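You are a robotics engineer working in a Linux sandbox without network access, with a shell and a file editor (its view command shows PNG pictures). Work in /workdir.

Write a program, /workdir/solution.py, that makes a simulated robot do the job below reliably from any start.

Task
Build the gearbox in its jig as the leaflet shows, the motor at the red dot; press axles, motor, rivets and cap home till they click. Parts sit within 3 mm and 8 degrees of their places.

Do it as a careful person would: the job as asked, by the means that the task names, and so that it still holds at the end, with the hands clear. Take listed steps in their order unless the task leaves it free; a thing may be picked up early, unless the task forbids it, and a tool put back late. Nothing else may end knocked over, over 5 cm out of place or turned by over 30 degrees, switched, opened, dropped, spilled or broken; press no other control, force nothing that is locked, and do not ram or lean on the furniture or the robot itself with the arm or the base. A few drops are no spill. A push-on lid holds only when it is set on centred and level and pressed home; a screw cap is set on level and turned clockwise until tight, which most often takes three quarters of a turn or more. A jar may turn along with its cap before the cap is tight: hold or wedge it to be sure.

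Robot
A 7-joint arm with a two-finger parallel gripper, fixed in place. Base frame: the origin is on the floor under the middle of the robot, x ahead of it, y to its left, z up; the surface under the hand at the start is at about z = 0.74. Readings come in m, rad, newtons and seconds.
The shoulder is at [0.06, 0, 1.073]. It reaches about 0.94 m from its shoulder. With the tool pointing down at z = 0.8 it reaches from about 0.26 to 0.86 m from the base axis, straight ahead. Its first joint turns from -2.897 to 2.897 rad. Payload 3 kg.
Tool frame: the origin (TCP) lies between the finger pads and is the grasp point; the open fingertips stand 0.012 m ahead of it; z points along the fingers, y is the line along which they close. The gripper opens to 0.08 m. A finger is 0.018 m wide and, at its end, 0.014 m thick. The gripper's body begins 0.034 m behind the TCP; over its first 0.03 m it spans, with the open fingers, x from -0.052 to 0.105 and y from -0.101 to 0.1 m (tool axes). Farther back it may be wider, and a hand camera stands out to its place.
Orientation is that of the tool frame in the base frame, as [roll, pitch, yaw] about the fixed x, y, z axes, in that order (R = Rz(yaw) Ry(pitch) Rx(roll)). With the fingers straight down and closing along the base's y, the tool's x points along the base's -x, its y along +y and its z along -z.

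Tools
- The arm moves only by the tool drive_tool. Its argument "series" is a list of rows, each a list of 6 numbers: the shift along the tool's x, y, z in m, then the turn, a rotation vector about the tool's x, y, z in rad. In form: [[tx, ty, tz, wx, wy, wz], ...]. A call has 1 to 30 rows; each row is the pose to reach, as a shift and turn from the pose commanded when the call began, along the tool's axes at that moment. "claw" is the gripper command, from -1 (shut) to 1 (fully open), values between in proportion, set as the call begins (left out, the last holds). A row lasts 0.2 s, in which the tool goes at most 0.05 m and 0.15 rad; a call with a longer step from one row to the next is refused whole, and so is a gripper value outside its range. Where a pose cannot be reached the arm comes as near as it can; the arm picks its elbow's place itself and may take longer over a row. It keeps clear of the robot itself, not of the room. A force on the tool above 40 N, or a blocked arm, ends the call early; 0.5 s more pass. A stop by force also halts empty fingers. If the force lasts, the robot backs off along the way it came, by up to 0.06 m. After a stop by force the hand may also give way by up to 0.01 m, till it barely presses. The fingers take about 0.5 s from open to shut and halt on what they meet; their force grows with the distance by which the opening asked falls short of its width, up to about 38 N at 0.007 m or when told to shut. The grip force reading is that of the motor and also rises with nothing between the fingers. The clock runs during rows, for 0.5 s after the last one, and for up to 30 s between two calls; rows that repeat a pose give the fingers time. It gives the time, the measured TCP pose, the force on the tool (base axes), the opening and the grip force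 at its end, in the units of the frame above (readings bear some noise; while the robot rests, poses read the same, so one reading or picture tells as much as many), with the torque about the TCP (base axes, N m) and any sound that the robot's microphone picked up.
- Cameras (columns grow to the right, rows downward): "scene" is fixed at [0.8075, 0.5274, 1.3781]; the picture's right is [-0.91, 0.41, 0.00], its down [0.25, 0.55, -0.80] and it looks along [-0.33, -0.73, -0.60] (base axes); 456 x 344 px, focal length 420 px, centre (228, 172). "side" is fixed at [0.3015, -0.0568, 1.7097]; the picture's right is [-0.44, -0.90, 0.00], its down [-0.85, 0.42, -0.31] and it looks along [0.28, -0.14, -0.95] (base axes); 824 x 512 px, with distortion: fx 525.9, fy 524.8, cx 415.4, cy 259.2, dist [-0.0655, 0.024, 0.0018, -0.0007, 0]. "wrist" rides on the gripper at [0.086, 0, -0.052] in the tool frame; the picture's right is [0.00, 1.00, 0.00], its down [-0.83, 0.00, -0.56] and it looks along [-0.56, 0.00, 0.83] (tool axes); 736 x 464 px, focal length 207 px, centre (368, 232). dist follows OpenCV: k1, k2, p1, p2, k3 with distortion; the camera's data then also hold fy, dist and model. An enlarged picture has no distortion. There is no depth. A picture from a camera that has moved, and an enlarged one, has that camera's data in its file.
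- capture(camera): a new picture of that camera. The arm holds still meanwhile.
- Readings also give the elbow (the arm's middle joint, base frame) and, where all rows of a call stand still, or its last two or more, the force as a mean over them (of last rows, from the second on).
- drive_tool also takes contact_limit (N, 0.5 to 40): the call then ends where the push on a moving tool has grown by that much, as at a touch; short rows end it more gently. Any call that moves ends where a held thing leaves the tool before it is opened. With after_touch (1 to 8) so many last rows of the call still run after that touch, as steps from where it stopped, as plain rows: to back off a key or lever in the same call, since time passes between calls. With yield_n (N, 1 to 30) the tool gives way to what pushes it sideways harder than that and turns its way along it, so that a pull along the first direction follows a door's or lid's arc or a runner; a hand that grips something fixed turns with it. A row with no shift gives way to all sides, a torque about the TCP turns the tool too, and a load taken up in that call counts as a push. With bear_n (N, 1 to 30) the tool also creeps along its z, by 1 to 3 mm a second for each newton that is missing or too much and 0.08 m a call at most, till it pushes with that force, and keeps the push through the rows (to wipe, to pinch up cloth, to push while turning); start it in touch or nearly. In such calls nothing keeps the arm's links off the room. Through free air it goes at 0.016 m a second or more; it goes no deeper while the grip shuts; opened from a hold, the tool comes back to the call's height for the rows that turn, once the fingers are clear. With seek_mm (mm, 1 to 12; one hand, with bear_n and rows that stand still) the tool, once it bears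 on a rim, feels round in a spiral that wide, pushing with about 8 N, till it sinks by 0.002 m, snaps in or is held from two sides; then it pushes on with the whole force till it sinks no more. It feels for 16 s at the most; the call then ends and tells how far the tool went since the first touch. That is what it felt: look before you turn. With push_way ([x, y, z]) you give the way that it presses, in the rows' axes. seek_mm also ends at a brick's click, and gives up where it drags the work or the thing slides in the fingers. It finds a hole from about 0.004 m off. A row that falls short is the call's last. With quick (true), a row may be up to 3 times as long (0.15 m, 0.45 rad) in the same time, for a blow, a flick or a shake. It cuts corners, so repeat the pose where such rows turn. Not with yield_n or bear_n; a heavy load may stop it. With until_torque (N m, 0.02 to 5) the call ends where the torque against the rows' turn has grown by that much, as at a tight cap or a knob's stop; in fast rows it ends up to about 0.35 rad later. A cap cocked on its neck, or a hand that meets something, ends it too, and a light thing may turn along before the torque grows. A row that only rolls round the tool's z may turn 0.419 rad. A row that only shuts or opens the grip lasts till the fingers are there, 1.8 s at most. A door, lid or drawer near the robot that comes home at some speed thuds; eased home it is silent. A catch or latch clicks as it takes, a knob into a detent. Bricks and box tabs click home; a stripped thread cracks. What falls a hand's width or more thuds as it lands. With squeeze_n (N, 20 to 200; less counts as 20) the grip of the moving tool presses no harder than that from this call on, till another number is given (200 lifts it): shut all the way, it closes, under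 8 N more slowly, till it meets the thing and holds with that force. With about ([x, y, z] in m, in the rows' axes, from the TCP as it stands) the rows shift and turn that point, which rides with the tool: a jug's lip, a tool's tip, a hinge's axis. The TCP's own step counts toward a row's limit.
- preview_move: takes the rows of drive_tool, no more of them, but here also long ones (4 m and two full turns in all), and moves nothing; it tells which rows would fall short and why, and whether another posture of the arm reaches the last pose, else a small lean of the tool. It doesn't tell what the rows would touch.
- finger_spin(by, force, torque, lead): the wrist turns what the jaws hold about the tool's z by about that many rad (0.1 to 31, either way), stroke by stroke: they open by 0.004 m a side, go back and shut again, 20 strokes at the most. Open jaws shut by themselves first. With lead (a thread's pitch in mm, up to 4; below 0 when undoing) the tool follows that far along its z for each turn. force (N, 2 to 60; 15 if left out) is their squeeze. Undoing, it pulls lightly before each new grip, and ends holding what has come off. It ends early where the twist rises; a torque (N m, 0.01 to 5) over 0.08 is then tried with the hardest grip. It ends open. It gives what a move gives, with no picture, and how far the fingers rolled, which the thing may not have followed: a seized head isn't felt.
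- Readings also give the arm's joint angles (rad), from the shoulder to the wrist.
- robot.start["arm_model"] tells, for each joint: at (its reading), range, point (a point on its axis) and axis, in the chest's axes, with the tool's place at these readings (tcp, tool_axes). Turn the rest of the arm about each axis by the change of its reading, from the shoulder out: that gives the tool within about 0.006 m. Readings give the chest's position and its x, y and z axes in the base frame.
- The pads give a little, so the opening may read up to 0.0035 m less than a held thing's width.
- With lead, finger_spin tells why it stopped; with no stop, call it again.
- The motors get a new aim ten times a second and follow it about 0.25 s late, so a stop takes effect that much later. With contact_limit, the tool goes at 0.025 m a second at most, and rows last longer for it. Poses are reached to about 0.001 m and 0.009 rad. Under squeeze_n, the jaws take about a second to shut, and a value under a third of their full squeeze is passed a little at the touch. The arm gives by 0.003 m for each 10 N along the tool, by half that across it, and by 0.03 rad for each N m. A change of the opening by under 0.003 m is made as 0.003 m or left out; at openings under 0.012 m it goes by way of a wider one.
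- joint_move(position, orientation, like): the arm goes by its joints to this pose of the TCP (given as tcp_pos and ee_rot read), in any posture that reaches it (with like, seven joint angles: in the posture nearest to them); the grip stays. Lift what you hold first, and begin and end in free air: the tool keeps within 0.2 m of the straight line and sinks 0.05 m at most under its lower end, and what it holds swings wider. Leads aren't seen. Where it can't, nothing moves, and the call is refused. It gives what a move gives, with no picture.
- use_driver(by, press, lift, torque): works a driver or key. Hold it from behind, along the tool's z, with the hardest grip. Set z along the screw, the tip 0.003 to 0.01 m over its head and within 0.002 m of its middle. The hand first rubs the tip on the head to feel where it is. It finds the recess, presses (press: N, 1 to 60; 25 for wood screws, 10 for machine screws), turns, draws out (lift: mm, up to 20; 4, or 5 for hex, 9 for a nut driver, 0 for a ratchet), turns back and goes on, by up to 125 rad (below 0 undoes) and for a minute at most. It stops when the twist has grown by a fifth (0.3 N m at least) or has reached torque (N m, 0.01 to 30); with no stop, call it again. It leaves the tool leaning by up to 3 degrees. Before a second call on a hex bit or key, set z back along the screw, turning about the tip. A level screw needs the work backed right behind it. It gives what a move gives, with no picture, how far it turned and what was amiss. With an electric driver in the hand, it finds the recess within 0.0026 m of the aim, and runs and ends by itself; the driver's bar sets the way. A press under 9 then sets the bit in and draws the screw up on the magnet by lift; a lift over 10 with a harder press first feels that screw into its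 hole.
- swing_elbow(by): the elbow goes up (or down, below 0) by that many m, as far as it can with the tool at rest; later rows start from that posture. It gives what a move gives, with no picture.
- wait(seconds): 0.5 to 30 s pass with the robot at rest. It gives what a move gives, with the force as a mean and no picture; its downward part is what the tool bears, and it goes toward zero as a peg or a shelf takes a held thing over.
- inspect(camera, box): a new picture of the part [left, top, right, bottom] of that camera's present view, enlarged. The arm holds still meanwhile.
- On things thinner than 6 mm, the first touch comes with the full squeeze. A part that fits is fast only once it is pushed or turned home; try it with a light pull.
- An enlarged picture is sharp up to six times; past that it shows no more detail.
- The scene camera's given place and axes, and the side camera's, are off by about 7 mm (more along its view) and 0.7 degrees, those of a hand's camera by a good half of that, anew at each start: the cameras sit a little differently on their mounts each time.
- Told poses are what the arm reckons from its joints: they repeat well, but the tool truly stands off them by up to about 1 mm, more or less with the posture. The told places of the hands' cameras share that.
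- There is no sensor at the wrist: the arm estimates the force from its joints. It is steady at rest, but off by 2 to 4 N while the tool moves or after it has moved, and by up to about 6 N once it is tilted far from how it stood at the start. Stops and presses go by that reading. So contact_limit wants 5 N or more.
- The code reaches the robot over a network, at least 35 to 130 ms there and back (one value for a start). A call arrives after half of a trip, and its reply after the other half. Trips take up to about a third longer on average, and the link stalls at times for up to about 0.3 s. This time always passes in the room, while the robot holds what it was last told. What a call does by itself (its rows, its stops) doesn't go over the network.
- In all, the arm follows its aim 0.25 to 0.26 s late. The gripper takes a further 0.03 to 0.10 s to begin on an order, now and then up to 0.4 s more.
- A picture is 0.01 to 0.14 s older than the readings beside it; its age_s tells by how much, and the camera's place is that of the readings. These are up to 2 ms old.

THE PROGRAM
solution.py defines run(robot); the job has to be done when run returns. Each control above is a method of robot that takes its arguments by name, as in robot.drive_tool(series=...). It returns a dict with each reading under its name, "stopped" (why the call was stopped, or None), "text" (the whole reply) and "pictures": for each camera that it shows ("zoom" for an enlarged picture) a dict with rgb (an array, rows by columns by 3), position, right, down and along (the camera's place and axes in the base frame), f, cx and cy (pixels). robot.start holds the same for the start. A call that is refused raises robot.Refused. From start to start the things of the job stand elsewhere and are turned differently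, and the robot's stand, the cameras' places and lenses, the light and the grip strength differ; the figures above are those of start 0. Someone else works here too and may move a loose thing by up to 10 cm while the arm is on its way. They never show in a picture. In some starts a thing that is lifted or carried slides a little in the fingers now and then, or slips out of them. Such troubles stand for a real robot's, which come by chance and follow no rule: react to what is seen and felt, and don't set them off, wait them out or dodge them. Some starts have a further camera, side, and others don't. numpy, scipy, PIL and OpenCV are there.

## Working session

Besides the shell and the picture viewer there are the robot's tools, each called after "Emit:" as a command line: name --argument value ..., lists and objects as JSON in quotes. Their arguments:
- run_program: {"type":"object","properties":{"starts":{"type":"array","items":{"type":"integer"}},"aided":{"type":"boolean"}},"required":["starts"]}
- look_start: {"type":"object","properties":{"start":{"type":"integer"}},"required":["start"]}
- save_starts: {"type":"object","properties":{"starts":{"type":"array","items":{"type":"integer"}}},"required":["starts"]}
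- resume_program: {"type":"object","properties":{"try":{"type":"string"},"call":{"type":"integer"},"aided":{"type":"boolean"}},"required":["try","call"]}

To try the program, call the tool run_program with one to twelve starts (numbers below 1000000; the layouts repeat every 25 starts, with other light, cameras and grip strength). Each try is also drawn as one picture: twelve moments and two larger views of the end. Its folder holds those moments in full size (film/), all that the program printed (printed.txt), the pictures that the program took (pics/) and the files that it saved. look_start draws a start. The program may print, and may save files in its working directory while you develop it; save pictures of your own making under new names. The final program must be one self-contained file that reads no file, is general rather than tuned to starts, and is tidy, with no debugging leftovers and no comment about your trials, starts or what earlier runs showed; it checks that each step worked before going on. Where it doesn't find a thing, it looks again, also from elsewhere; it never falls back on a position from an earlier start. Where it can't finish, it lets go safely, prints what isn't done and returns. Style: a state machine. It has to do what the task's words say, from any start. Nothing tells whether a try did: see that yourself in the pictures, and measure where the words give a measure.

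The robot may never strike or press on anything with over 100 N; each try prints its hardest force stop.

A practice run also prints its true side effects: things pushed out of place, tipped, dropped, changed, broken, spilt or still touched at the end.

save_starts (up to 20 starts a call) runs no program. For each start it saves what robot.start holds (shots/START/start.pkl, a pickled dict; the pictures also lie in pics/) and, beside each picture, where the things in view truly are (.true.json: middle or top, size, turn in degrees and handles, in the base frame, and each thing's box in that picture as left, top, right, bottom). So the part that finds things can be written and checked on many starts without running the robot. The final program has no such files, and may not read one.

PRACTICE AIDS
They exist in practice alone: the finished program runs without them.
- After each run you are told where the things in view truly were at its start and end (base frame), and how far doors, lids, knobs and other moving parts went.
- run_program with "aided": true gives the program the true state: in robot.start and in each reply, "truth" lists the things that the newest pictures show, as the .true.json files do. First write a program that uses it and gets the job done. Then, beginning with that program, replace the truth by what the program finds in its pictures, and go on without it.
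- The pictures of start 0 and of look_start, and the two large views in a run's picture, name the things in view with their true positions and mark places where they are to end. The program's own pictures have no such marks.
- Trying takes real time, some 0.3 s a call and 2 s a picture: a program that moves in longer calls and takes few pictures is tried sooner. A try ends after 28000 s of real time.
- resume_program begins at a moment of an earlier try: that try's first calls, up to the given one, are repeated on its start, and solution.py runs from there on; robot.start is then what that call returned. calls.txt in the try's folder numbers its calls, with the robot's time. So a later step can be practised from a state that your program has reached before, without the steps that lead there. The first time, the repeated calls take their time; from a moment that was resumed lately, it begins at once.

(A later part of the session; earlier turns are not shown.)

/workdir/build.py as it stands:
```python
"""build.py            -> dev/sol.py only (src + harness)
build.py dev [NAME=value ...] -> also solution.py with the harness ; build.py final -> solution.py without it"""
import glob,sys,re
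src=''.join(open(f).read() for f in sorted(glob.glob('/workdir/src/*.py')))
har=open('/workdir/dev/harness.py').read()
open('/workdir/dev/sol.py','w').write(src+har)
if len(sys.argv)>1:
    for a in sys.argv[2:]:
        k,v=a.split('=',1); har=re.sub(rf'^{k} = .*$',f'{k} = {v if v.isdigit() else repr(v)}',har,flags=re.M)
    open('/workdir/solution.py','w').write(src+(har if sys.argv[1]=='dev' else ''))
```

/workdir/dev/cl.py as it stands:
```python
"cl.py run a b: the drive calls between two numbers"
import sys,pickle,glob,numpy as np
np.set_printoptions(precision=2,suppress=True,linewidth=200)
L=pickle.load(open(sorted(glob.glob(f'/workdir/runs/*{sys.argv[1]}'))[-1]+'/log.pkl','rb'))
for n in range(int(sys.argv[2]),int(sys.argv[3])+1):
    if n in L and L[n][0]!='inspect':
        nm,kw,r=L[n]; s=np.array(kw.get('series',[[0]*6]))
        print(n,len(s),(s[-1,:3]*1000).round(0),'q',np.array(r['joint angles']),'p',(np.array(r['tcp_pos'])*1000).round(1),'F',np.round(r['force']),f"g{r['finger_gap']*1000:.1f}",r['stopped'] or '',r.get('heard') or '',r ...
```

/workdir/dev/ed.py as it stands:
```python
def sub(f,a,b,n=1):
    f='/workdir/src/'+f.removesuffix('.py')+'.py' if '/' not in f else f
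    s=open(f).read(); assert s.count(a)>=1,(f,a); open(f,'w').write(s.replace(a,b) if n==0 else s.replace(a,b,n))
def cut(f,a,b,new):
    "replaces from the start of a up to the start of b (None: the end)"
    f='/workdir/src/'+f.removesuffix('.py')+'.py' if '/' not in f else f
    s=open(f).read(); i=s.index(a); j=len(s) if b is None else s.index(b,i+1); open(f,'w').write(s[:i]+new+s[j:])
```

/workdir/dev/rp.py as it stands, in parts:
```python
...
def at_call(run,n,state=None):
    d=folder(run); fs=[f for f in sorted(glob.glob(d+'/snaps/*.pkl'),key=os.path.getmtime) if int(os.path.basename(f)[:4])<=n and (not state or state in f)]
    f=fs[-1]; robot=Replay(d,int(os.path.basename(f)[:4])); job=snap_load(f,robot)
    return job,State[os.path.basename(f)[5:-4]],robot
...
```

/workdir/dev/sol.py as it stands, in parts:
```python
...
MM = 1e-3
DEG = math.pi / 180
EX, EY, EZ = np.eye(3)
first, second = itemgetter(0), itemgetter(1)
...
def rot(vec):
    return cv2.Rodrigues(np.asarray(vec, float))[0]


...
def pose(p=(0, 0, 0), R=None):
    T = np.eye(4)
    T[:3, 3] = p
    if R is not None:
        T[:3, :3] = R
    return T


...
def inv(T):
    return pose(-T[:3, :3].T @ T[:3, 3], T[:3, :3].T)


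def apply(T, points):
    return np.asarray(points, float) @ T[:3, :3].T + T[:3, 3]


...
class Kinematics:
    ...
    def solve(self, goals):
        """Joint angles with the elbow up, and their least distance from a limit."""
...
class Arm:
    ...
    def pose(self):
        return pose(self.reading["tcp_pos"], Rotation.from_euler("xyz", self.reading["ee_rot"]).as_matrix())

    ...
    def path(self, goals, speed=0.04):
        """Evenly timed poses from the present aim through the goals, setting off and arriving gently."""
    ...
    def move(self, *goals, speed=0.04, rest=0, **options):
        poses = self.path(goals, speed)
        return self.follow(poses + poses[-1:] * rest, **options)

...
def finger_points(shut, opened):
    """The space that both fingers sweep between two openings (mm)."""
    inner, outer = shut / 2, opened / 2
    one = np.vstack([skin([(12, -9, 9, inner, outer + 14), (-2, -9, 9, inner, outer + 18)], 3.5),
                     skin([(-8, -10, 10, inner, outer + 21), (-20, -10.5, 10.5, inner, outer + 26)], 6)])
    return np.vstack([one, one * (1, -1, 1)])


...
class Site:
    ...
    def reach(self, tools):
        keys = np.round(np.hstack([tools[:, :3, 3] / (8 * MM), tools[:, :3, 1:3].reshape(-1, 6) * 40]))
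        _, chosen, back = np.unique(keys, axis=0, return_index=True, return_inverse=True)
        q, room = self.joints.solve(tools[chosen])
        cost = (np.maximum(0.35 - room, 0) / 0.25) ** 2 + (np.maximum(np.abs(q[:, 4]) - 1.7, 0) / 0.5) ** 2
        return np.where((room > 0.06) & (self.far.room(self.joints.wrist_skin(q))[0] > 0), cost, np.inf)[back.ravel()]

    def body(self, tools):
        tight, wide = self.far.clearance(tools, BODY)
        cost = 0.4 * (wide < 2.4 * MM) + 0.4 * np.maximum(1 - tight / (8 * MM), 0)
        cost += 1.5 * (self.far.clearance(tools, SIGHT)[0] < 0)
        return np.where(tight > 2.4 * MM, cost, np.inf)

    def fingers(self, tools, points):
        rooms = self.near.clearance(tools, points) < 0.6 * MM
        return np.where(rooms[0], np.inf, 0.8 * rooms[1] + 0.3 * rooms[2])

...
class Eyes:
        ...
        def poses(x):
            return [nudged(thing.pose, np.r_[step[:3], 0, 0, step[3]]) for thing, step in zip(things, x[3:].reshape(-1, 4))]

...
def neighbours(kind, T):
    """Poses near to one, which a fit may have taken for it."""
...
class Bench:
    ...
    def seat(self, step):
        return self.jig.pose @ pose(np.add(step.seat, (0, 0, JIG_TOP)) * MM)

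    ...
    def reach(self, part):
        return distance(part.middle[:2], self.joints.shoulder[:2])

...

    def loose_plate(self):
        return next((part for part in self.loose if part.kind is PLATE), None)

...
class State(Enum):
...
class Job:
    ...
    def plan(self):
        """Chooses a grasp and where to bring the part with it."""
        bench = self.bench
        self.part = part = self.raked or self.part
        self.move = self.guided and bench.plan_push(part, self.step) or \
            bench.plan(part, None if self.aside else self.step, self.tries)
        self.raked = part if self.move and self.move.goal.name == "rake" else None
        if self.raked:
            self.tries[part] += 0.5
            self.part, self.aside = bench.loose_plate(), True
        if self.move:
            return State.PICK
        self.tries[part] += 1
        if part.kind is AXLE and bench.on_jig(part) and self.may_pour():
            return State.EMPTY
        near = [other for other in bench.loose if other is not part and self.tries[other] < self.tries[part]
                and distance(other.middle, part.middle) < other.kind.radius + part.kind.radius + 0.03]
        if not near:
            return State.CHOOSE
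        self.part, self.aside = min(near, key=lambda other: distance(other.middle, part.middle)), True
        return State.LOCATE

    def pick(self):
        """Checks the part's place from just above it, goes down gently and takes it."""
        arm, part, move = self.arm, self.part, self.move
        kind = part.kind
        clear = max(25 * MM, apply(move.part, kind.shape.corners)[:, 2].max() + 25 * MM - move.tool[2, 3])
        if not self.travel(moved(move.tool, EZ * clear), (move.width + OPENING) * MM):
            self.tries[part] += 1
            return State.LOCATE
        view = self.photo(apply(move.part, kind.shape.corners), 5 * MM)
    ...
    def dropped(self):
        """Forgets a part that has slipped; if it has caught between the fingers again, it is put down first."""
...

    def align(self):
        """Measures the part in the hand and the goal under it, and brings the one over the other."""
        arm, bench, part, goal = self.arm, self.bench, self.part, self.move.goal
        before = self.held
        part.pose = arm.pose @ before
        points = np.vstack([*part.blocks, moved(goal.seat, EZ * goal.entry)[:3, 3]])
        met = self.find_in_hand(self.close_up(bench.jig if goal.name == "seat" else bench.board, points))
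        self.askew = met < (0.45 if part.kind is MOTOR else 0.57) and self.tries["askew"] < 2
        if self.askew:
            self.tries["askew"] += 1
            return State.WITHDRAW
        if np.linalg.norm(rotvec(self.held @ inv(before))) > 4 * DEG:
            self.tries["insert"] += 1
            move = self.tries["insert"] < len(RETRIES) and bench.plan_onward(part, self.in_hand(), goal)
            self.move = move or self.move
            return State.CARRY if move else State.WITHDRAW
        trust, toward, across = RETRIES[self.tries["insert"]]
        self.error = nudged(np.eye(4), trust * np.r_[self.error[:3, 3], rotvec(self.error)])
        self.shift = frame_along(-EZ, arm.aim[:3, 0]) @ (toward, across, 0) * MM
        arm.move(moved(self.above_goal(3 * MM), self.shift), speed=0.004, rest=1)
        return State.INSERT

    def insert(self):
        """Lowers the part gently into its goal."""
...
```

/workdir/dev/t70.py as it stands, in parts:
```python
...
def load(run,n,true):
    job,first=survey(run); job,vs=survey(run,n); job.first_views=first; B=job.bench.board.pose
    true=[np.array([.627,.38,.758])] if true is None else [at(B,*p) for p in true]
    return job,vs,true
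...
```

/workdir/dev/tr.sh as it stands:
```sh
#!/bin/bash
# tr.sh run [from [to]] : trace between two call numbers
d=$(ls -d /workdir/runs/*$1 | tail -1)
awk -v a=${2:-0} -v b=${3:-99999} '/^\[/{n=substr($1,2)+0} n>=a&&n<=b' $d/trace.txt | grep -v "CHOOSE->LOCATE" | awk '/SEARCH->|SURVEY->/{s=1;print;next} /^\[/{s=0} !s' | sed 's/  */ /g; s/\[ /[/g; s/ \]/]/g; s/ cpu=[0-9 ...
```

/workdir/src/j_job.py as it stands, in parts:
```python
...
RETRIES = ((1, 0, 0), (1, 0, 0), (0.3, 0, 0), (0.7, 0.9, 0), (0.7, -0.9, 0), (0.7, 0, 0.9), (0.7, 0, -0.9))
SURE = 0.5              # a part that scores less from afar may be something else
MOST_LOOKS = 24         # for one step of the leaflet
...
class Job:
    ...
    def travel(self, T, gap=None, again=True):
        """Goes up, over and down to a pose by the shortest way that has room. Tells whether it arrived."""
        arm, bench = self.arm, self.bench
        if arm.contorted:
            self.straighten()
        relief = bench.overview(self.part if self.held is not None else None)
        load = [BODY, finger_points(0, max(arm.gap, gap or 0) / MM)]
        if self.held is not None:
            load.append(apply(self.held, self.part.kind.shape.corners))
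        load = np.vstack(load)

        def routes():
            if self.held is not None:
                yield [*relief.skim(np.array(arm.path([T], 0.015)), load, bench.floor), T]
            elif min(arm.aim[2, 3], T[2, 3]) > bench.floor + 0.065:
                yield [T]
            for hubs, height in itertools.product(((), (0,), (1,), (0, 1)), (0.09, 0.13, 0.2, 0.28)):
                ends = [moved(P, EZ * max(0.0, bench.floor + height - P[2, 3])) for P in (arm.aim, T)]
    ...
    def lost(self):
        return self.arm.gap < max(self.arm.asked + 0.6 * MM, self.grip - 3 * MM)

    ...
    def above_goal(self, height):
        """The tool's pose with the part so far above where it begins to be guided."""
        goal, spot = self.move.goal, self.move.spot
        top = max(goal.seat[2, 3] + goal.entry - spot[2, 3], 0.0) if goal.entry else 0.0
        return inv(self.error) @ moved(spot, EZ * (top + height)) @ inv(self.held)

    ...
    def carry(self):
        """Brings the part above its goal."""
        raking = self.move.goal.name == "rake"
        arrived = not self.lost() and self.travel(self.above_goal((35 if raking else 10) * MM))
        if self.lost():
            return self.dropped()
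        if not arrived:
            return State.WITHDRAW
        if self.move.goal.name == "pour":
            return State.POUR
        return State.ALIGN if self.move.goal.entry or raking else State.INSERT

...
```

```bash
cd /workdir && python - <<'E'
import sys; sys.path.insert(0,'/workdir/dev')
from ed import *
sub('i_bench','''    def loose_plate(self):''','''    def neighbours(self, part):
        """The loose parts that may keep the fingers from a part, nearest first."""
        outline = cv2.convexHull(np.float32(np.vstack(part.blocks)[:, :2] / MM))
        gaps = {other: min(-cv2.pointPolygonTest(outline, corner[:2] / MM, True) for corner in np.vstack(other.blocks))
                for other in self.loose if other is not part}
        return sorted((other for other in gaps if gaps[other] < 36), key=gaps.get)

    def loose_plate(self):''')
cut('j_job','        near = [other for other in bench.loose if other is not part','    def pick(','''        near, plate = bench.neighbours(part), bench.loose_plate()
        if plate and not part.kind.length:
            near += bench.neighbours(plate)
        near = [other for other in near if self.tries[other] < self.tries[part]]
        if not near:
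            return State.CHOOSE
        self.part, self.aside = near[0], True
        return State.LOCATE

''')
sub('j_job','''        """Chooses a grasp and where to bring the part with it."""''','''        """Chooses a grasp and where to bring the part with it.

        Where there is none, a neighbour has to make way: the part's, or that of the plate which might rake it out.
        """''')
E
python build.py; W=260 dev/tr.sh 042_start321 250 330 | cut -c1-260 | head -90;  W=260 dev/tr.sh 042_start321 455 490 | cut -c1-260
```

```text
[250] PLAN->PICK motor b=[-336.56 -249.1 8.09] t89 goal=seat cost=5.3 w=20.0 rough=False tilt 30->59 lift=5.5 mid=[-11.53 0. 16.28] t=403
[250] PICK->CARRY motor b=[-336.56 -249.1 8.09] t89 gap=18.5 t=420
 fit motor met=0.79 d=[-0.4 0.72 0.18] r=[0.9 0.53 0.16]
[257] CARRY->ALIGN motor b=[-336.56 -249.1 8.09] t89 t=425
[258] ALIGN->WITHDRAW motor b=[-325.51 -99.78 53.88] t10 seat[2.68 21.1 10.1] t=425
 register met=0.77 d=[0.3 -0.57 -0.27] r=-0.05
 hand 0.64 0.79 0.78 0.78 d=[3.2 -0.04 1.4] r=[-0.14 10.15 0.17] met=0.76
[260] WITHDRAW->CARRY motor b=[-325.46 -99.67 73.7] t10 seat[2.75 40.91 10.07] t=428
[261] CARRY->ALIGN motor b=[-325.46 -99.67 73.7] t10 seat[2.75 40.91 10.07] t=437
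[263] ALIGN->INSERT motor b=[-125.11 -1.58 43.72] t0 t=439
 register met=0.81 d=[0.75 0.09 0.22] r=-0.10
 hand 0.67 0.67 0.64 0.65 d=[0.08 0.02 -0.11] r=[0.08 0.17 0.01] met=0.67
[266] INSERT->ALIGN motor b=[-125.11 -1.58 43.72] t0 t=448
 #267 ['contact_limit=7'] row 5: the force on the tool p=[719.5 -9.5 792.3] F=[1. -3. 4.] 
 #268 [] p=[719.4 -9.6 792.2] F=[1. -2. 10.] 
 #269 [] p=[719.3 -9.5 792.2] F=[1. -3. 12.] 
 #270 [] p=[719.3 -9.4 792.1] F=[1. -3. 14.] 
[272] ALIGN->INSERT motor b=[-125.05 -2.95 37.24] t0 t=449
 register met=0.80 d=[0.69 0.24 0.2] r=-0.12
 hand 0.71 0.70 0.66 0.68 d=[0.21 -0.05 -0.34] r=[-0.03 -0.12 0.06] met=0.71
[275] INSERT->ALIGN motor b=[-125.05 -2.95 37.24] t0 t=456
 #276 ['contact_limit=7'] row 5: the force on the tool p=[719.3 -10.1 792.4] F=[1. -3. 4.] 
 #277 [] p=[719.1 -10.1 792.3] F=[2. -2. 9.] 
 #278 [] p=[719.1 -10. 792.3] F=[2. -2. 11.] 
[280] ALIGN->INSERT motor b=[-124.55 -2.97 37.62] t0 t=458
 register met=0.81 d=[0.69 0.19 0.23] r=-0.12
 hand 0.69 0.68 0.64 0.67 d=[0.11 -0. -0.31] r=[-0. -0.07 0.03] met=0.69
[283] INSERT->ALIGN motor b=[-124.55 -2.97 37.62] t0 t=465
 #284 ['contact_limit=7'] row 5: the force on the tool p=[720. -9.3 791.9] F=[1. -4. 4.] 
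 #285 [] p=[720.3 -9.2 791.8] F=[-0. -3. 10.] 
 #286 [] p=[720.4 -9.3 791.7] F=[1. -2. 12.] 
[288] ALIGN->INSERT motor b=[-125.19 -2.03 37.67] t0 t=467
 register met=0.80 d=[0.56 0.31 0.25] r=-0.06
 hand 0.70 0.69 0.66 0.67 d=[0.04 0.01 -0.24] r=[-0.02 -0.1 0.01] met=0.70
[291] INSERT->ALIGN motor b=[-125.19 -2.03 37.67] t0 t=473
 #292 ['contact_limit=7'] row 4: the force on the tool p=[719.6 -8.9 792.1] F=[1. -4. 4.] 
 #293 [] p=[719.6 -8.6 791.9] F=[0. -4. 10.] 
 #294 [] p=[719.5 -8.5 791.9] F=[1. -3. 12.] 
[296] ALIGN->INSERT motor b=[-125.64 -2.79 37.79] t0 t=476
 register met=0.81 d=[0.47 0.27 0.17] r=-0.15
 hand 0.67 0.64 0.64 0.66 d=[-0.16 0.01 -0.05] r=[-0.03 0.01 0.01] met=0.67
[299] INSERT->ALIGN motor b=[-125.64 -2.79 37.79] t0 t=484
 #300 ['contact_limit=7'] row 4: the force on the tool p=[719.6 -10.5 792.2] F=[2. -4. 3.] 
 #301 [] p=[719.7 -10.4 792.2] F=[1. -4. 10.] 
 #302 [] p=[719.6 -10.1 792.1] F=[2. -4. 10.] 
 #303 [] p=[719.6 -10.1 792.] F=[2. -4. 12.] 
[305] ALIGN->INSERT motor b=[-123.92 -2.37 38.38] t0 t=485
 register met=0.81 d=[0.49 0.34 0.32] r=-0.01
 hand 0.72 0.67 0.71 0.70 d=[0.13 -0. -0.25] r=[-0.04 -0.16 0.04] met=0.72
[308] INSERT->ALIGN motor b=[-123.92 -2.37 38.38] t0 t=493
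 #309 ['contact_limit=7'] row 4: the force on the tool p=[721.1 -9.4 792.1] F=[2. -4. 4.] 
 #310 [] p=[720.7 -9.3 791.9] F=[3. -4. 9.] 
 #311 [] p=[720.5 -9.1 791.8] F=[2. -4. 11.] 
 #312 [] p=[720.4 -9.1 791.5] F=[1. -4. 13.] 
[314] ALIGN->INSERT motor b=[-124.86 -1.81 37.25] t0 t=496
 register met=0.80 d=[0.33 0.44 0.22] r=-0.15
 hand 0.63 0.63 0.64 0.63 d=[-0.24 -0.03 0.18] r=[-0.04 0.2 0.09] met=0.63
[317] INSERT->WITHDRAW motor b=[-124.86 -1.81 37.25] t0 t=501
 #318 ['contact_limit=7'] row 6: the force on the tool p=[718.9 -9. 791.2] F=[2. -3. 3.] 
 #319 [] p=[719. -9.1 791.1] F=[3. -2. 8.] 
 #320 [] p=[719. -9.2 791.] F=[2. -2. 11.] 
[321] WITHDRAW->CARRY motor b=[-124.83 -3.44 53.89] t0 t=502
[322] CARRY->INSERT motor b=[-124.83 -3.44 53.89] t0 t=509
[323] INSERT->RELEASE motor b=[-124.83 -3.44 53.89] t0 t=511
[324] RELEASE->LOCATE motor b=[-335.93 -248.88 18.34] t0 t=514
[326] LOCATE->PLAN motor b=[-338.94 -244.14 16.77] t0 t=519
 identify motor score=0.63 d=[4.74 3.01 -1.57] tilt=0
[330] PLAN->PICK motor b=[-338.94 -244.14 16.77] t0 goal=seat cost=0.7 w=20.0 rough=False tilt 0->0 lift=2.0 mid=[0. 0. 20.] t=519
[330] PICK->CARRY motor b=[-338.94 -244.14 16.77] t0 gap=18.5 t=536
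 fit motor met=0.72 d=[0.01 0.12 -0.08] r=[-0.07 -0.14 -0.12]
[455] LOCATE->PLAN plate b=[111.49 -206.62 10.9] t0 t=727
 fit plate met=0.97 d=[-0.54 -0.17 0.16] r=[-0.37 -0.17 -0.05]
 fit plate met=0.86 d=[0.1 -0.11 -0.28] r=[0.34 -0.22 0.01]
[459] PLAN->PICK plate b=[111.49 -206.62 10.9] t0 goal=seat cost=0.2 w=54.0 rough=False tilt 4->4 lift=0.0 mid=[-1.76 -0. 6.91] t=727
[459] PICK->CARRY plate b=[111.49 -206.62 10.9] t0 gap=53.5 t=737
 fit plate met=0.90 d=[-0.05 -0.21 0.05] r=[-0.03 0.16 0.05]
[466] CARRY->ALIGN plate b=[111.49 -206.62 10.9] t0 t=752
 #467 [] row 19: the force on the tool p=[625.6 91.3 834.8] F=[1. -6. 3.] 
 #470 joint_move None q=[-0.08 0.15 0.02 2.19 -0.01 0.81 0.01]
[471] ALIGN->WITHDRAW plate b=[-275.02 -100.4 74.7] t18 seat[0.4 31.16 17.84] t=752
 register met=0.65 d=[0.02 0.11 0.18] r=-0.02
 hand 0.20 0.61 0.88 0.88 d=[-0.21 -0.06 0.02] r=[-1.12 17.84 0.09] met=0.82
[473] WITHDRAW->CARRY plate b=[-274.85 -100.49 94.55] t18 seat[0.56 51.01 17.83] t=754
[474] CARRY->INSERT plate b=[-274.85 -100.49 94.55] t18 seat[0.56 51.01 17.83] t=760
[475] INSERT->RELEASE plate b=[-274.85 -100.49 94.55] t18 seat[0.56 51.01 17.83] t=762
[476] RELEASE->LOCATE plate b=[-432.27 -278.13 24.25] t18 t=765
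[478] LOCATE->SEARCH plate b=[-432.27 -278.13 24.25] t18 t=769
 fit plate met=0.50 d=[0.97 -2.24 -12.02] r=[2.74 -5.33 3.72]
 fit plate met=0.33 d=[-0.96 -1.33 -2.12] r=[-0.39 -5.17 1.02]
[482] SEARCH->CHOOSE plate b=[-432.27 -278.13 24.25] t18 roller[-328 -245 7]; cap[-20 -34 10].99; rivet[1 -120 6].51; rivet[-151 -206 5]; rivet[-312 -5 6]; rivet[-222 -30 5]; plate[-431 -279 2] fix=[1.48 1.77 0.53][-0.13 0.01 0.06] t=792
```

```bash
cd /workdir && python dev/cl.py 042_start321 466 472 | cut -c1-400; python - <<'E'
import pickle,numpy as np
np.set_printoptions(precision=3,suppress=True,linewidth=200)
L=pickle.load(open('/workdir/runs/042_start321/log.pkl','rb'))
print(L[467][2]['text'][:700]); print(np.array(L[467][1]['series'])); print(L[466][2]['joint angles'],L[466][2]['tcp_pos'])
E
```

```text
466 6 [  2.   0. -35.] q [-0.51  0.44  0.02  2.3   0.08  0.46  0.65] p [ 513.5 -237.9  791.9] F [ 1. -2. -1.] g53.5   
467 22 [328. 234.  -7.] q [0.13 0.45 0.02 2.13 0.1  0.56 1.59] p [625.6  91.3 834.8] F [ 1. -6.  3.] g53.5 stopped in row 19: the force on the tool passed its limit at 43 N (the readings are from after the stop); the commanded pose is now the measured one  
468 6 [  5.  -0. -74.] q [0.13 0.29 0.01 2.14 0.1  0.71 1.61] p [624.4  90.5 908.8] F [ 1. -1. -1.] g53.5   
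469 6 [-119.  -20.  -58.] q [-0.    0.15 -0.07  2.18  0.1   0.82  1.39] p [608.8 -33.2 958.9] F [ 0. -1. -1.] g53.5   
470 1 [0 0 0] q [-0.08  0.15  0.02  2.19 -0.01  0.81  0.01] p [608.9 -32.3 959.3] F [ 1. -2.  0.] g53.5   
471 16 [  0. 182. 138.] q [ 0.32  0.48 -0.06  2.12  0.19  0.53  1.66] p [619.7 149.4 821.8] F [ 1. -2.  0.] g53.5   
time: 741.8
tcp_pos: [0.6256, 0.0913, 0.8348]
ee_rot: [-3.137, -0.064, 1.609]
force: [0.7, -6.3, 2.7]
ft_torque: [0.01, 0.36, 0.07]
finger_gap: 0.0535
finger_force: 38.5
joint angles: [0.127, 0.445, 0.024, 2.135, 0.103, 0.562, 1.595]
elbow: [0.2691, 0.029, 1.323]
joints allow a turn about the tool's z of: [1.047, -5.934]
chest position: [-0.0001, -0.0001, 1.073]
chest axes: [[1.0, 0.0, 0.0001], [0.0, 1.0, 0.0001], [-0.0001, -0.0001, 1.0]]
stops so far: 1, the hardest at 43 N
stopped in row 19: the force on the tool passed its limit at 43 N (the readings are from after the stop); the commanded pose is now the measured one
[[ 0.003  0.005 -0.    -0.    -0.     0.005]
 [ 0.011  0.018  0.007 -0.001 -0.     0.02 ]
 [ 0.023  0.036  0.017 -0.003 -0.     0.039]
 [ 0.038  0.055  0.018 -0.004 -0.     0.061]
 [ 0.054  0.073  0.019 -0.006 -0.001  0.082]
 [ 0.07   0.09   0.02  -0.008 -0.001  0.103]
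 [ 0.087  0.107  0.021 -0.009 -0.001  0.124]
 [ 0.105  0.122  0.023 -0.011 -0.001  0.144]
 [ 0.124  0.137  0.021 -0.012 -0.001  0.165]
 [ 0.143  0.151  0.022 -0.014 -0.001  0.185]
 [ 0.162  0.164  0.018 -0.015 -0.001  0.204]
 [ 0.18   0.174  0.005 -0.016 -0.     0.221]
 [ 0.2    0.185  0.004 -0.018 -0.     0.24 ]
 [ 0.221  0.196  0.001 -0.019 -0.     0.26 ]
 [ 0.24   0.204 -0.011 -0.02   0.     0.276]
 [ 0.261  0.212 -0.015 -0.022  0.     0.294]
 [ 0.283  0.221 -0.014 -0.023  0.     0.314]
 [ 0.306  0.228 -0.013 -0.025  0.001  0.333]
 [ 0.322  0.233 -0.008 -0.026  0.001  0.347]
 [ 0.328  0.234 -0.007 -0.026  0.001  0.352]
 [ 0.328  0.234 -0.007 -0.026  0.001  0.352]
 [ 0.328  0.234 -0.007 -0.026  0.001  0.352]]
[-0.508, 0.438, 0.021, 2.3, 0.079, 0.459, 0.654] [0.5135, -0.2379, 0.7919]
```

```bash
cd /workdir/dev && cat > t103.py <<'E'
from rp import *
job,st,robot=at_call('042_start321',473,'WITHDRAW'); b=job.bench; part=job.part; goal=job.move.goal
print(job.held, len(b.failed), job.tries)
site=b.site(goal.seat[:3,3],part,False); tools=goal.poses@inv(job.held)
print(site.reach(tools),site.body(tools),site.fingers(tools,finger_points(54,58)),b.joints.solve(tools))
E
python t103.py
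```

```text
[[-0.971 -0.005 -0.238 -0.002]
 [ 0.     1.    -0.019 -0.   ]
 [ 0.238 -0.019 -0.971  0.009]
 [ 0.     0.     0.     1.   ]] 1 Counter({'look': 2, 'upright': 1, 'insert': 1, 'seat': 1})
[inf] [0.] [0.] (array([[ 0.301,  0.592,  0.   ,  2.003, -0.365,  0.67 ,  2.17 ]]), array([-0.094]))
```

```bash
cd /workdir && python - <<'E'
import sys; sys.path.insert(0,'/workdir/dev')
from ed import *
sub('j_job','''            load.append(apply(self.held, self.part.kind.shape.corners))
''','''            swings = (0, -SWING, SWING) if self.part.kind.length else (0,)
            load += [apply(pose(R=rot(EY * swing)) @ self.held, self.part.kind.shape.corners) for swing in swings]
''')
sub('j_job','''        arrived = not self.lost() and self.travel(self.above_goal((35 if raking else 10) * MM))
''','''        arrived = not self.lost() and self.travel(self.above_goal((35 if self.part.kind.length else 10) * MM))
''')
sub('j_job','''SURE = 0.5 ''','''SWING = 20 * DEG        # how far a long part may tip between the fingers while it is carried
SURE = 0.5 ''')
E
grep -n "raking" src/j_job.py; python build.py; python build.py dev
```

```text
551:        raking = self.move.goal.name == "rake"
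559:        return State.ALIGN if self.move.goal.entry or raking else State.INSERT
```

```bash
cd /workdir && python - <<'E'
import sys; sys.path.insert(0,'/workdir/dev')
from ed import *
cut('j_job','        raking = self.move.goal.name == "rake"','    def align(','''        goal = self.move.goal
        height = 35 if self.part.kind.length and goal.name != "pour" else 10
        arrived = not self.lost() and self.travel(self.above_goal(height * MM))
        if self.lost():
            return self.dropped()
        if not arrived:
            return State.WITHDRAW
        if goal.name == "pour":
            return State.POUR
        return State.ALIGN if goal.entry or goal.name == "rake" else State.INSERT

''')
E
python build.py; python build.py dev
```

```text
(no output)
```

Emit:
run_program --starts '[317,309,310,307,311,318,319,323]'

```text
start 317: the program ran to its end; ended at 1908 s after 721 calls; force stops 0; side effects: none; picture: runs/043_start317/film.png
truly, at the start (base frame, m): grey gear case middle [0.447, -0.056, 0.757], turned 13.0 degrees; white gear middle [0.776, -0.067, 0.758], turned -89.0 degrees; white gear middle [0.777, -0.117, 0.758], turned -89.0 degrees; white gear middle [0.778, -0.167, 0.758], turned -89.0 degrees; orange output gear middle [0.781, -0.32, 0.762], turned 151.0 degrees; long red sleeve middle [0.688, -0.191, 0.754], turned 39.0 degrees; middle yellow sleeve middle [0.645, -0.281, 0.752], turned -14.0 degrees; short blue sleeve middle [0.694, -0.155, 0.75], turned 49.0 degrees; blue top plate middle [0.575, -0.255, 0.75], turned -92.0 degrees; black feed roller middle [0.471, -0.304, 0.746], turned 167.0 degrees; small motor middle [0.611, -0.084, 0.748], turned 77.0 degrees; black push rivet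 middle [0.616, -0.2, 0.745], turned 17.0 degrees; black push rivet middle [0.473, -0.24, 0.745], turned -103.0 degrees; black push rivet middle [0.858, -0.37, 0.745], turned -79.0 degrees; black push rivet middle [0.449, 0.107, 0.745], turned 150.0 degrees; green shaft cap middle [0.705, -0.368, 0.744], turned 49.0 degrees
truly, at the end (base frame, m): grey gear case middle [0.62, 0.098, 0.765], turned -90.0 degrees; white gear middle [0.62, 0.127, 0.762], turned -44.0 degrees; white gear middle [0.62, 0.104, 0.766], turned -25.0 degrees; white gear middle [0.62, 0.079, 0.77], turned -29.0 degrees; orange output gear middle [0.62, 0.055, 0.786], turned -179.0 degrees; long red sleeve middle [0.62, 0.128, 0.773], turned 117.0 degrees; middle yellow sleeve middle [0.62, 0.104, 0.775], turned 60.0 degrees; short blue sleeve middle [0.62, 0.08, 0.777], turned 83.0 degrees; blue top plate middle [0.62, 0.097, 0.783], turned -90.0 degrees; black feed roller middle [0.471, -0.304, 0.746], turned 167.0 degrees; small motor middle [0.62, 0.151, 0.772], turned -90.0 degrees; black push rivet middle [0.641, 0.158, 0.784], turned -59.0 degrees; black push rivet middle [0.599, 0.037, 0.784], turned -130.0 degrees; black push rivet middle [0.816, -0.361, 0.745], turned 43.0 degrees; black push rivet middle [0.599, 0.158, 0.784], turned -169.0 degrees; green shaft cap middle [0.705, -0.368, 0.744], turned 49.0 degrees
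Not built in: rivet, roller, cap
built 17 cpu 962 MB 312 {'SEARCH': 4, 'LOCATE': 53, 'PICK': 27, 'PRESS': 8}

start 309: the program ran to its end; ended at 4053 s after 2273 calls; force stops 0; side effects: none; picture: runs/043_start309/film.png
truly, at the start (base frame, m): grey gear case middle [0.464, 0.002, 0.757], turned 43.0 degrees; white gear middle [0.775, -0.003, 0.758], turned -90.0 degrees; white gear middle [0.775, -0.053, 0.758], turned -90.0 degrees; white gear middle [0.775, -0.103, 0.758], turned -90.0 degrees; orange output gear middle [0.754, -0.189, 0.762], turned 112.0 degrees; long red sleeve middle [0.829, 0.167, 0.748], turned -61.0 degrees; middle yellow sleeve middle [0.639, -0.335, 0.746], turned -90.0 degrees; short blue sleeve middle [0.529, 0.105, 0.744], turned -28.0 degrees; blue top plate middle [0.452, -0.194, 0.75], turned -98.0 degrees; black feed roller middle [0.723, -0.276, 0.752], turned -83.0 degrees; small motor middle [0.726, 0.034, 0.752], turned 90.0 degrees; black push rivet middle [0.567, -0.289, 0.745], turned -7.0 degrees; black push rivet middle [0.528, -0.195, 0.745], turned 155.0 degrees; black push rivet middle [0.478, -0.292, 0.745], turned -83.0 degrees; black push rivet middle [0.778, 0.12, 0.745], turned -102.0 degrees; green shaft cap middle [0.707, 0.08, 0.744], turned 60.0 degrees
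truly, at the end (base frame, m): grey gear case middle [0.62, 0.148, 0.765], turned -90.0 degrees; white gear middle [0.621, 0.149, 0.765], turned 14.0 degrees; white gear middle [0.621, 0.178, 0.762], turned -33.0 degrees; white gear middle [0.621, 0.178, 0.77], turned 65.0 degrees; orange output gear middle [0.696, -0.143, 0.762], turned 112.0 degrees; long red sleeve middle [0.829, 0.167, 0.748], turned -61.0 degrees; middle yellow sleeve middle [0.639, -0.335, 0.746], turned -90.0 degrees; short blue sleeve middle [0.529, 0.105, 0.744], turned -28.0 degrees; blue top plate middle [0.452, -0.194, 0.75], turned -98.0 degrees; black feed roller middle [0.723, -0.276, 0.752], turned -83.0 degrees; steel axle middle [0.62, 0.178, 0.769], turned -75.0 degrees; steel axle middle [0.62, 0.106, 0.769], turned -104.0 degrees; steel axle middle [0.634, 0.147, 0.753], turned 11.0 degrees; steel axle middle [0.62, 0.13, 0.769], turned -30.0 degrees; small motor middle [0.725, 0.034, 0.752], turned 90.0 degrees; black push rivet middle [0.567, -0.289, 0.745], turned -7.0 degrees
Not built in: white gear, white gear, output gear, motor, red sleeve, yellow sleeve, blue sleeve, plate, rivet, rivet, rivet, rivet, roller, cap
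built 6 cpu 1356 MB 343 {'SEARCH': 8, 'LOCATE': 43, 'PICK': 122, 'PRESS': 4}

start 310: the program ran to its end; ended at 1336 s after 777 calls; force stops 0; side effects: none; picture: runs/043_start310/film.png
truly, at the start (base frame, m): grey gear case middle [0.9, 0.278, 0.757], turned 50.0 degrees; white gear middle [0.656, 0.511, 0.758], turned -45.0 degrees; white gear middle [0.691, 0.476, 0.758], turned -45.0 degrees; white gear middle [0.727, 0.44, 0.758], turned -45.0 degrees; orange output gear middle [0.745, 0.355, 0.762], turned 40.0 degrees; long red sleeve middle [0.56, 0.538, 0.748], turned 144.0 degrees; middle yellow sleeve middle [0.495, 0.197, 0.746], turned 33.0 degrees; short blue sleeve middle [0.502, 0.372, 0.744], turned 133.0 degrees; blue top plate middle [0.655, 0.181, 0.75], turned -22.0 degrees; black feed roller middle [0.55, 0.311, 0.746], turned -81.0 degrees; small motor middle [0.54, 0.503, 0.748], turned 44.0 degrees; black push rivet middle [0.596, 0.6, 0.745], turned 25.0 degrees; black push rivet middle [0.774, 0.316, 0.751], turned -36.0 degrees; black push rivet middle [0.599, 0.362, 0.746], turned -99.0 degrees; black push rivet middle [0.493, 0.589, 0.745], turned -123.0 degrees; green shaft cap middle [0.803, 0.284, 0.75], turned -153.0 degrees
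truly, at the end (base frame, m): grey gear case middle [0.44, 0.508, 0.765], turned -45.0 degrees; white gear middle [0.419, 0.529, 0.762], turned 0.0 degrees; white gear middle [0.436, 0.512, 0.766], turned 0.0 degrees; white gear middle [0.453, 0.495, 0.77], turned 0.0 degrees; orange output gear middle [0.47, 0.478, 0.786], turned 53.0 degrees; long red sleeve middle [0.419, 0.529, 0.773], turned -130.0 degrees; middle yellow sleeve middle [0.436, 0.512, 0.775], turned 108.0 degrees; short blue sleeve middle [0.453, 0.495, 0.777], turned 151.0 degrees; blue top plate middle [0.441, 0.508, 0.783], turned -45.0 degrees; black feed roller middle [0.471, 0.478, 0.791], turned -66.0 degrees; steel axle middle [0.453, 0.495, 0.769], turned 15.0 degrees; small motor middle [0.403, 0.545, 0.772], turned -44.0 degrees; black push rivet middle [0.468, 0.45, 0.784], turned -60.0 degrees; black push rivet middle [0.498, 0.48, 0.784], turned 1.0 degrees; black push rivet middle [0.413, 0.565, 0.784], turned -75.0 degrees; black push rivet middle [0.383, 0.536, 0.784], turned -134.0 degrees
The gearbox is built.
built 20 cpu 226 MB 319 {'SEARCH': 3, 'LOCATE': 33, 'PICK': 34, 'PRESS': 10}

start 307: the program ran to its end; ended at 1448 s after 808 calls; force stops 0; side effects: none; picture: runs/043_start307/film.png
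truly, at the start (base frame, m): grey gear case middle [0.469, -0.097, 0.757], turned 69.0 degrees; white gear middle [0.775, -0.102, 0.758], turned -90.0 degrees; white gear middle [0.775, -0.152, 0.758], turned -90.0 degrees; white gear middle [0.775, -0.202, 0.758], turned -90.0 degrees; orange output gear middle [0.802, -0.285, 0.762], turned -93.0 degrees; long red sleeve middle [0.813, -0.362, 0.748], turned -111.0 degrees; middle yellow sleeve middle [0.694, -0.43, 0.746], turned -94.0 degrees; short blue sleeve middle [0.817, -0.418, 0.744], turned -6.0 degrees; blue top plate middle [0.496, -0.329, 0.75], turned -62.0 degrees; black feed roller middle [0.584, -0.177, 0.746], turned -95.0 degrees; small motor middle [0.752, -0.018, 0.748], turned 136.0 degrees; black push rivet middle [0.603, -0.276, 0.745], turned -89.0 degrees; black push rivet middle [0.441, -0.202, 0.745], turned 78.0 degrees; black push rivet middle [0.658, -0.343, 0.751], turned -138.0 degrees; black push rivet middle [0.694, 0.011, 0.745], turned -127.0 degrees; green shaft cap middle [0.526, 0.068, 0.744], turned -58.0 degrees
truly, at the end (base frame, m): grey gear case middle [0.62, 0.048, 0.765], turned -90.0 degrees; white gear middle [0.62, 0.078, 0.762], turned -30.0 degrees; white gear middle [0.62, 0.054, 0.766], turned -62.0 degrees; white gear middle [0.62, 0.03, 0.77], turned -31.0 degrees; orange output gear middle [0.621, 0.006, 0.786], turned -78.0 degrees; long red sleeve middle [0.62, 0.078, 0.773], turned -29.0 degrees; middle yellow sleeve middle [0.62, 0.054, 0.775], turned 91.0 degrees; short blue sleeve middle [0.62, 0.03, 0.777], turned -180.0 degrees; blue top plate middle [0.621, 0.048, 0.783], turned -90.0 degrees; black feed roller middle [0.621, 0.006,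 0.791], turned -80.0 degrees; steel axle middle [0.62, 0.03, 0.769], turned -30.0 degrees; small motor middle [0.62, 0.101, 0.772], turned -91.0 degrees; black push rivet middle [0.641, -0.013, 0.784], turned -77.0 degrees; black push rivet middle [0.599, -0.013, 0.784], turned -122.0 degrees; black push rivet middle [0.641, 0.108, 0.784], turned 29.0 degrees; black push rivet middle [0.599, 0.108, 0.784], turned 180.0 degrees
The gearbox is built.
built 20 cpu 280 MB 322 {'SEARCH': 4, 'LOCATE': 35, 'PICK': 38, 'PRESS': 10}

start 311: the program ran to its end; ended at 1334 s after 717 calls; force stops 0; side effects: none; picture: runs/043_start311/film.png
truly, at the start (base frame, m): grey gear case middle [0.453, 0.066, 0.757], turned 119.0 degrees; white gear middle [0.775, -0.002, 0.758], turned -90.0 degrees; white gear middle [0.775, -0.052, 0.758], turned -90.0 degrees; white gear middle [0.775, -0.102, 0.758], turned -90.0 degrees; orange output gear middle [0.747, -0.168, 0.762], turned -121.0 degrees; long red sleeve middle [0.826, -0.315, 0.748], turned 86.0 degrees; middle yellow sleeve middle [0.716, -0.32, 0.746], turned -176.0 degrees; short blue sleeve middle [0.464, -0.115, 0.744], turned -107.0 degrees; blue top plate middle [0.492, -0.228, 0.75], turned -84.0 degrees; black feed roller middle [0.623, -0.332, 0.746], turned -167.0 degrees; small motor middle [0.715, 0.08, 0.748], turned -173.0 degrees; black push rivet middle [0.715, -0.064, 0.751], turned -66.0 degrees; black push rivet middle [0.587, 0.014, 0.745], turned 140.0 degrees; black push rivet middle [0.417, -0.124, 0.745], turned -162.0 degrees; green shaft cap middle [0.797, -0.163, 0.75], turned -85.0 degrees; plate rest middle [0.492, -0.228, 0.744], turned -84.0 degrees
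truly, at the end (base frame, m): grey gear case middle [0.62, 0.148, 0.765], turned -90.0 degrees; white gear middle [0.621, 0.178, 0.762], turned -45.0 degrees; white gear middle [0.62, 0.154, 0.766], turned -45.0 degrees; white gear middle [0.621, 0.13, 0.77], turned -31.0 degrees; orange output gear middle [0.621, 0.106, 0.786], turned -92.0 degrees; long red sleeve middle [0.62, 0.178, 0.773], turned -141.0 degrees; middle yellow sleeve middle [0.62, 0.154, 0.775], turned -45.0 degrees; short blue sleeve middle [0.62, 0.13, 0.777], turned -45.0 degrees; blue top plate middle [0.621, 0.148, 0.783], turned -90.0 degrees; black feed roller middle [0.621, 0.106, 0.791], turned -61.0 degrees; steel axle middle [0.62, 0.13, 0.769], turned -45.0 degrees; small motor middle [0.62, 0.201, 0.772], turned -90.0 degrees; black push rivet middle [0.641, 0.209, 0.784], turned 24.0 degrees; black push rivet middle [0.641, 0.088, 0.784], turned 165.0 degrees; black push rivet middle [0.599, 0.209, 0.784], turned -163.0 degrees; black push rivet middle [0.599, 0.088, 0.784], turned -125.0 degrees
The gearbox is built.
built 20 cpu 280 MB 313 {'SEARCH': 1, 'LOCATE': 31, 'PICK': 35, 'PRESS': 10}

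start 318: the program ran to its end; ended at 1195 s after 677 calls; force stops 0; side effects: none; picture: runs/043_start318/film.png
truly, at the start (base frame, m): grey gear case middle [0.44, 0.435, 0.757], turned 127.0 degrees; white gear middle [0.62, 0.617, 0.758], turned -45.0 degrees; white gear middle [0.656, 0.582, 0.758], turned -45.0 degrees; white gear middle [0.691, 0.546, 0.758], turned -45.0 degrees; orange output gear middle [0.716, 0.469, 0.762], turned 103.0 degrees; long red sleeve middle [0.535, 0.451, 0.748], turned -59.0 degrees; middle yellow sleeve middle [0.528, 0.229, 0.746], turned 134.0 degrees; short blue sleeve middle [0.586, 0.397, 0.744], turned -10.0 degrees; blue top plate middle [0.637, 0.269, 0.75], turned -44.0 degrees; black feed roller middle [0.49, 0.655, 0.746], turned 42.0 degrees; small motor middle [0.436, 0.585, 0.756], turned -113.0 degrees; black push rivet middle [0.514, 0.476, 0.745], turned 90.0 degrees; black push rivet middle [0.664, 0.425, 0.751], turned 126.0 degrees; black push rivet middle [0.683, 0.359, 0.751], turned -33.0 degrees; black push rivet middle [0.536, 0.596, 0.745], turned 34.0 degrees; green shaft cap middle [0.854, 0.36, 0.744], turned 91.0 degrees
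truly, at the end (base frame, m): grey gear case middle [0.405, 0.613, 0.765], turned -45.0 degrees; white gear middle [0.384, 0.635, 0.762], turned -15.0 degrees; white gear middle [0.401, 0.618, 0.766], turned 31.0 degrees; white gear middle [0.418, 0.601, 0.77], turned 29.0 degrees; orange output gear middle [0.435, 0.583, 0.786], turned 148.0 degrees; long red sleeve middle [0.384, 0.635, 0.773], turned 65.0 degrees; middle yellow sleeve middle [0.401, 0.617, 0.775], turned -154.0 degrees; short blue sleeve middle [0.418, 0.6, 0.777], turned -61.0 degrees; blue top plate middle [0.406, 0.613, 0.783], turned -45.0 degrees; black feed roller middle [0.435, 0.583, 0.791], turned 59.0 degrees; steel axle middle [0.418, 0.601, 0.769], turned 1.0 degrees; small motor middle [0.368, 0.651, 0.772], turned -45.0 degrees; black push rivet middle [0.377, 0.671, 0.784], turned -100.0 degrees; black push rivet middle [0.433, 0.556, 0.784], turned -90.0 degrees; black push rivet middle [0.463, 0.585, 0.784], turned 0.0 degrees; black push rivet middle [0.348, 0.642, 0.784], turned -135.0 degrees
The gearbox is built.
built 20 cpu 245 MB 256 {'SEARCH': 0, 'LOCATE': 30, 'PICK': 33, 'PRESS': 10}

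start 319: the program ran to its end; ended at 1489 s after 785 calls; force stops 0; side effects: none; picture: runs/043_start319/film.png
truly, at the start (base frame, m): grey gear case middle [0.39, 0.061, 0.757], turned 32.0 degrees; white gear middle [0.775, -0.002, 0.758], turned -90.0 degrees; white gear middle [0.775, -0.052, 0.758], turned -90.0 degrees; white gear middle [0.775, -0.102, 0.758], turned -90.0 degrees; orange output gear middle [0.764, -0.218, 0.762], turned 81.0 degrees; long red sleeve middle [0.715, 0.088, 0.748], turned -89.0 degrees; middle yellow sleeve middle [0.641, -0.065, 0.752], turned -4.0 degrees; blue top plate middle [0.442, -0.191, 0.75], turned -116.0 degrees; black feed roller middle [0.849, -0.308, 0.746], turned 177.0 degrees; small motor middle [0.699, -0.027, 0.754], turned -166.0 degrees; black push rivet middle [0.814, -0.319, 0.745], turned 95.0 degrees; black push rivet middle [0.414, -0.161, 0.745], turned 137.0 degrees; black push rivet middle [0.63, -0.29, 0.745], turned -156.0 degrees; black push rivet middle [0.703, -0.119, 0.751], turned -24.0 degrees; green shaft cap middle [0.525, -0.144, 0.744], turned 137.0 degrees; plate rest middle [0.442, -0.191, 0.744], turned -116.0 degrees
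truly, at the end (base frame, m): grey gear case middle [0.62, 0.148, 0.765], turned -90.0 degrees; white gear middle [0.62, 0.178, 0.762], turned -45.0 degrees; white gear middle [0.62, 0.154, 0.766], turned -52.0 degrees; white gear middle [0.62, 0.13, 0.77], turned -30.0 degrees; orange output gear middle [0.621, 0.106, 0.786], turned 111.0 degrees; long red sleeve middle [0.621, 0.178, 0.773], turned -20.0 degrees; middle yellow sleeve middle [0.62, 0.154, 0.775], turned 62.0 degrees; blue top plate middle [0.62, 0.148, 0.783], turned -90.0 degrees; black feed roller middle [0.621, 0.106, 0.791], turned -90.0 degrees; steel axle middle [0.62, 0.13, 0.769], turned -66.0 degrees; small motor middle [0.62, 0.201, 0.772], turned 90.0 degrees; black push rivet middle [0.599, 0.208, 0.784], turned -136.0 degrees; black push rivet middle [0.641, 0.208, 0.784], turned -90.0 degrees; black push rivet middle [0.641, 0.087, 0.784], turned -72.0 degrees; black push rivet middle [0.599, 0.087, 0.784], turned -105.0 degrees; green shaft cap middle [0.621, 0.106, 0.802], turned 167.0 degrees
The gearbox is built.
built 20 cpu 419 MB 330 {'SEARCH': 3, 'LOCATE': 32, 'PICK': 36, 'PRESS': 10}

start 323: the program ran to its end; ended at 1311 s after 747 calls; force stops 0; side effects: none; picture: runs/043_start323/film.png
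truly, at the start (base frame, m): grey gear case middle [0.514, 0.0, 0.757], turned 141.0 degrees; white gear middle [0.775, -0.002, 0.758], turned -90.0 degrees; white gear middle [0.775, -0.052, 0.758], turned -90.0 degrees; white gear middle [0.775, -0.102, 0.758], turned -90.0 degrees; orange output gear middle [0.785, -0.229, 0.762], turned -134.0 degrees; long red sleeve middle [0.675, 0.096, 0.745], turned -90.0 degrees; middle yellow sleeve middle [0.549, -0.313, 0.746], turned -128.0 degrees; short blue sleeve middle [0.757, -0.317, 0.744], turned 7.0 degrees; blue top plate middle [0.53, -0.169, 0.75], turned -97.0 degrees; black feed roller middle [0.709, 0.158, 0.746], turned -106.0 degrees; small motor middle [0.693, -0.023, 0.754], turned -125.0 degrees; black push rivet middle [0.704, -0.305, 0.745], turned 53.0 degrees; black push rivet middle [0.637, -0.091, 0.751], turned 39.0 degrees; black push rivet middle [0.7, -0.108, 0.751], turned 18.0 degrees; black push rivet middle [0.791, -0.156, 0.754], turned -7.0 degrees; green shaft cap middle [0.861, -0.306, 0.744], turned 9.0 degrees
truly, at the end (base frame, m): grey gear case middle [0.62, 0.148, 0.765], turned -90.0 degrees; white gear middle [0.62, 0.178, 0.762], turned -45.0 degrees; white gear middle [0.62, 0.154, 0.766], turned -42.0 degrees; white gear middle [0.62, 0.13, 0.77], turned -41.0 degrees; orange output gear middle [0.619, 0.106, 0.786], turned -104.0 degrees; long red sleeve middle [0.62, 0.178, 0.773], turned 149.0 degrees; short blue sleeve middle [0.62, 0.13, 0.777], turned 47.0 degrees; blue top plate middle [0.62, 0.148, 0.783], turned -90.0 degrees; black feed roller middle [0.619, 0.106, 0.791], turned -133.0 degrees; steel axle middle [0.62, 0.13, 0.769], turned -60.0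 degrees; small motor middle [0.62, 0.201, 0.772], turned -90.0 degrees; black push rivet middle [0.641, 0.087, 0.784], turned -102.0 degrees; black push rivet middle [0.599, 0.208, 0.784], turned -152.0 degrees; black push rivet middle [0.641, 0.208, 0.784], turned 30.0 degrees; black push rivet middle [0.599, 0.087, 0.784], turned 44.0 degrees; green shaft cap middle [0.619, 0.106, 0.802], turned -150.0 degrees
The gearbox is built.
built 20 cpu 253 MB 321 {'SEARCH': 3, 'LOCATE': 29, 'PICK': 32, 'PRESS': 10}
```

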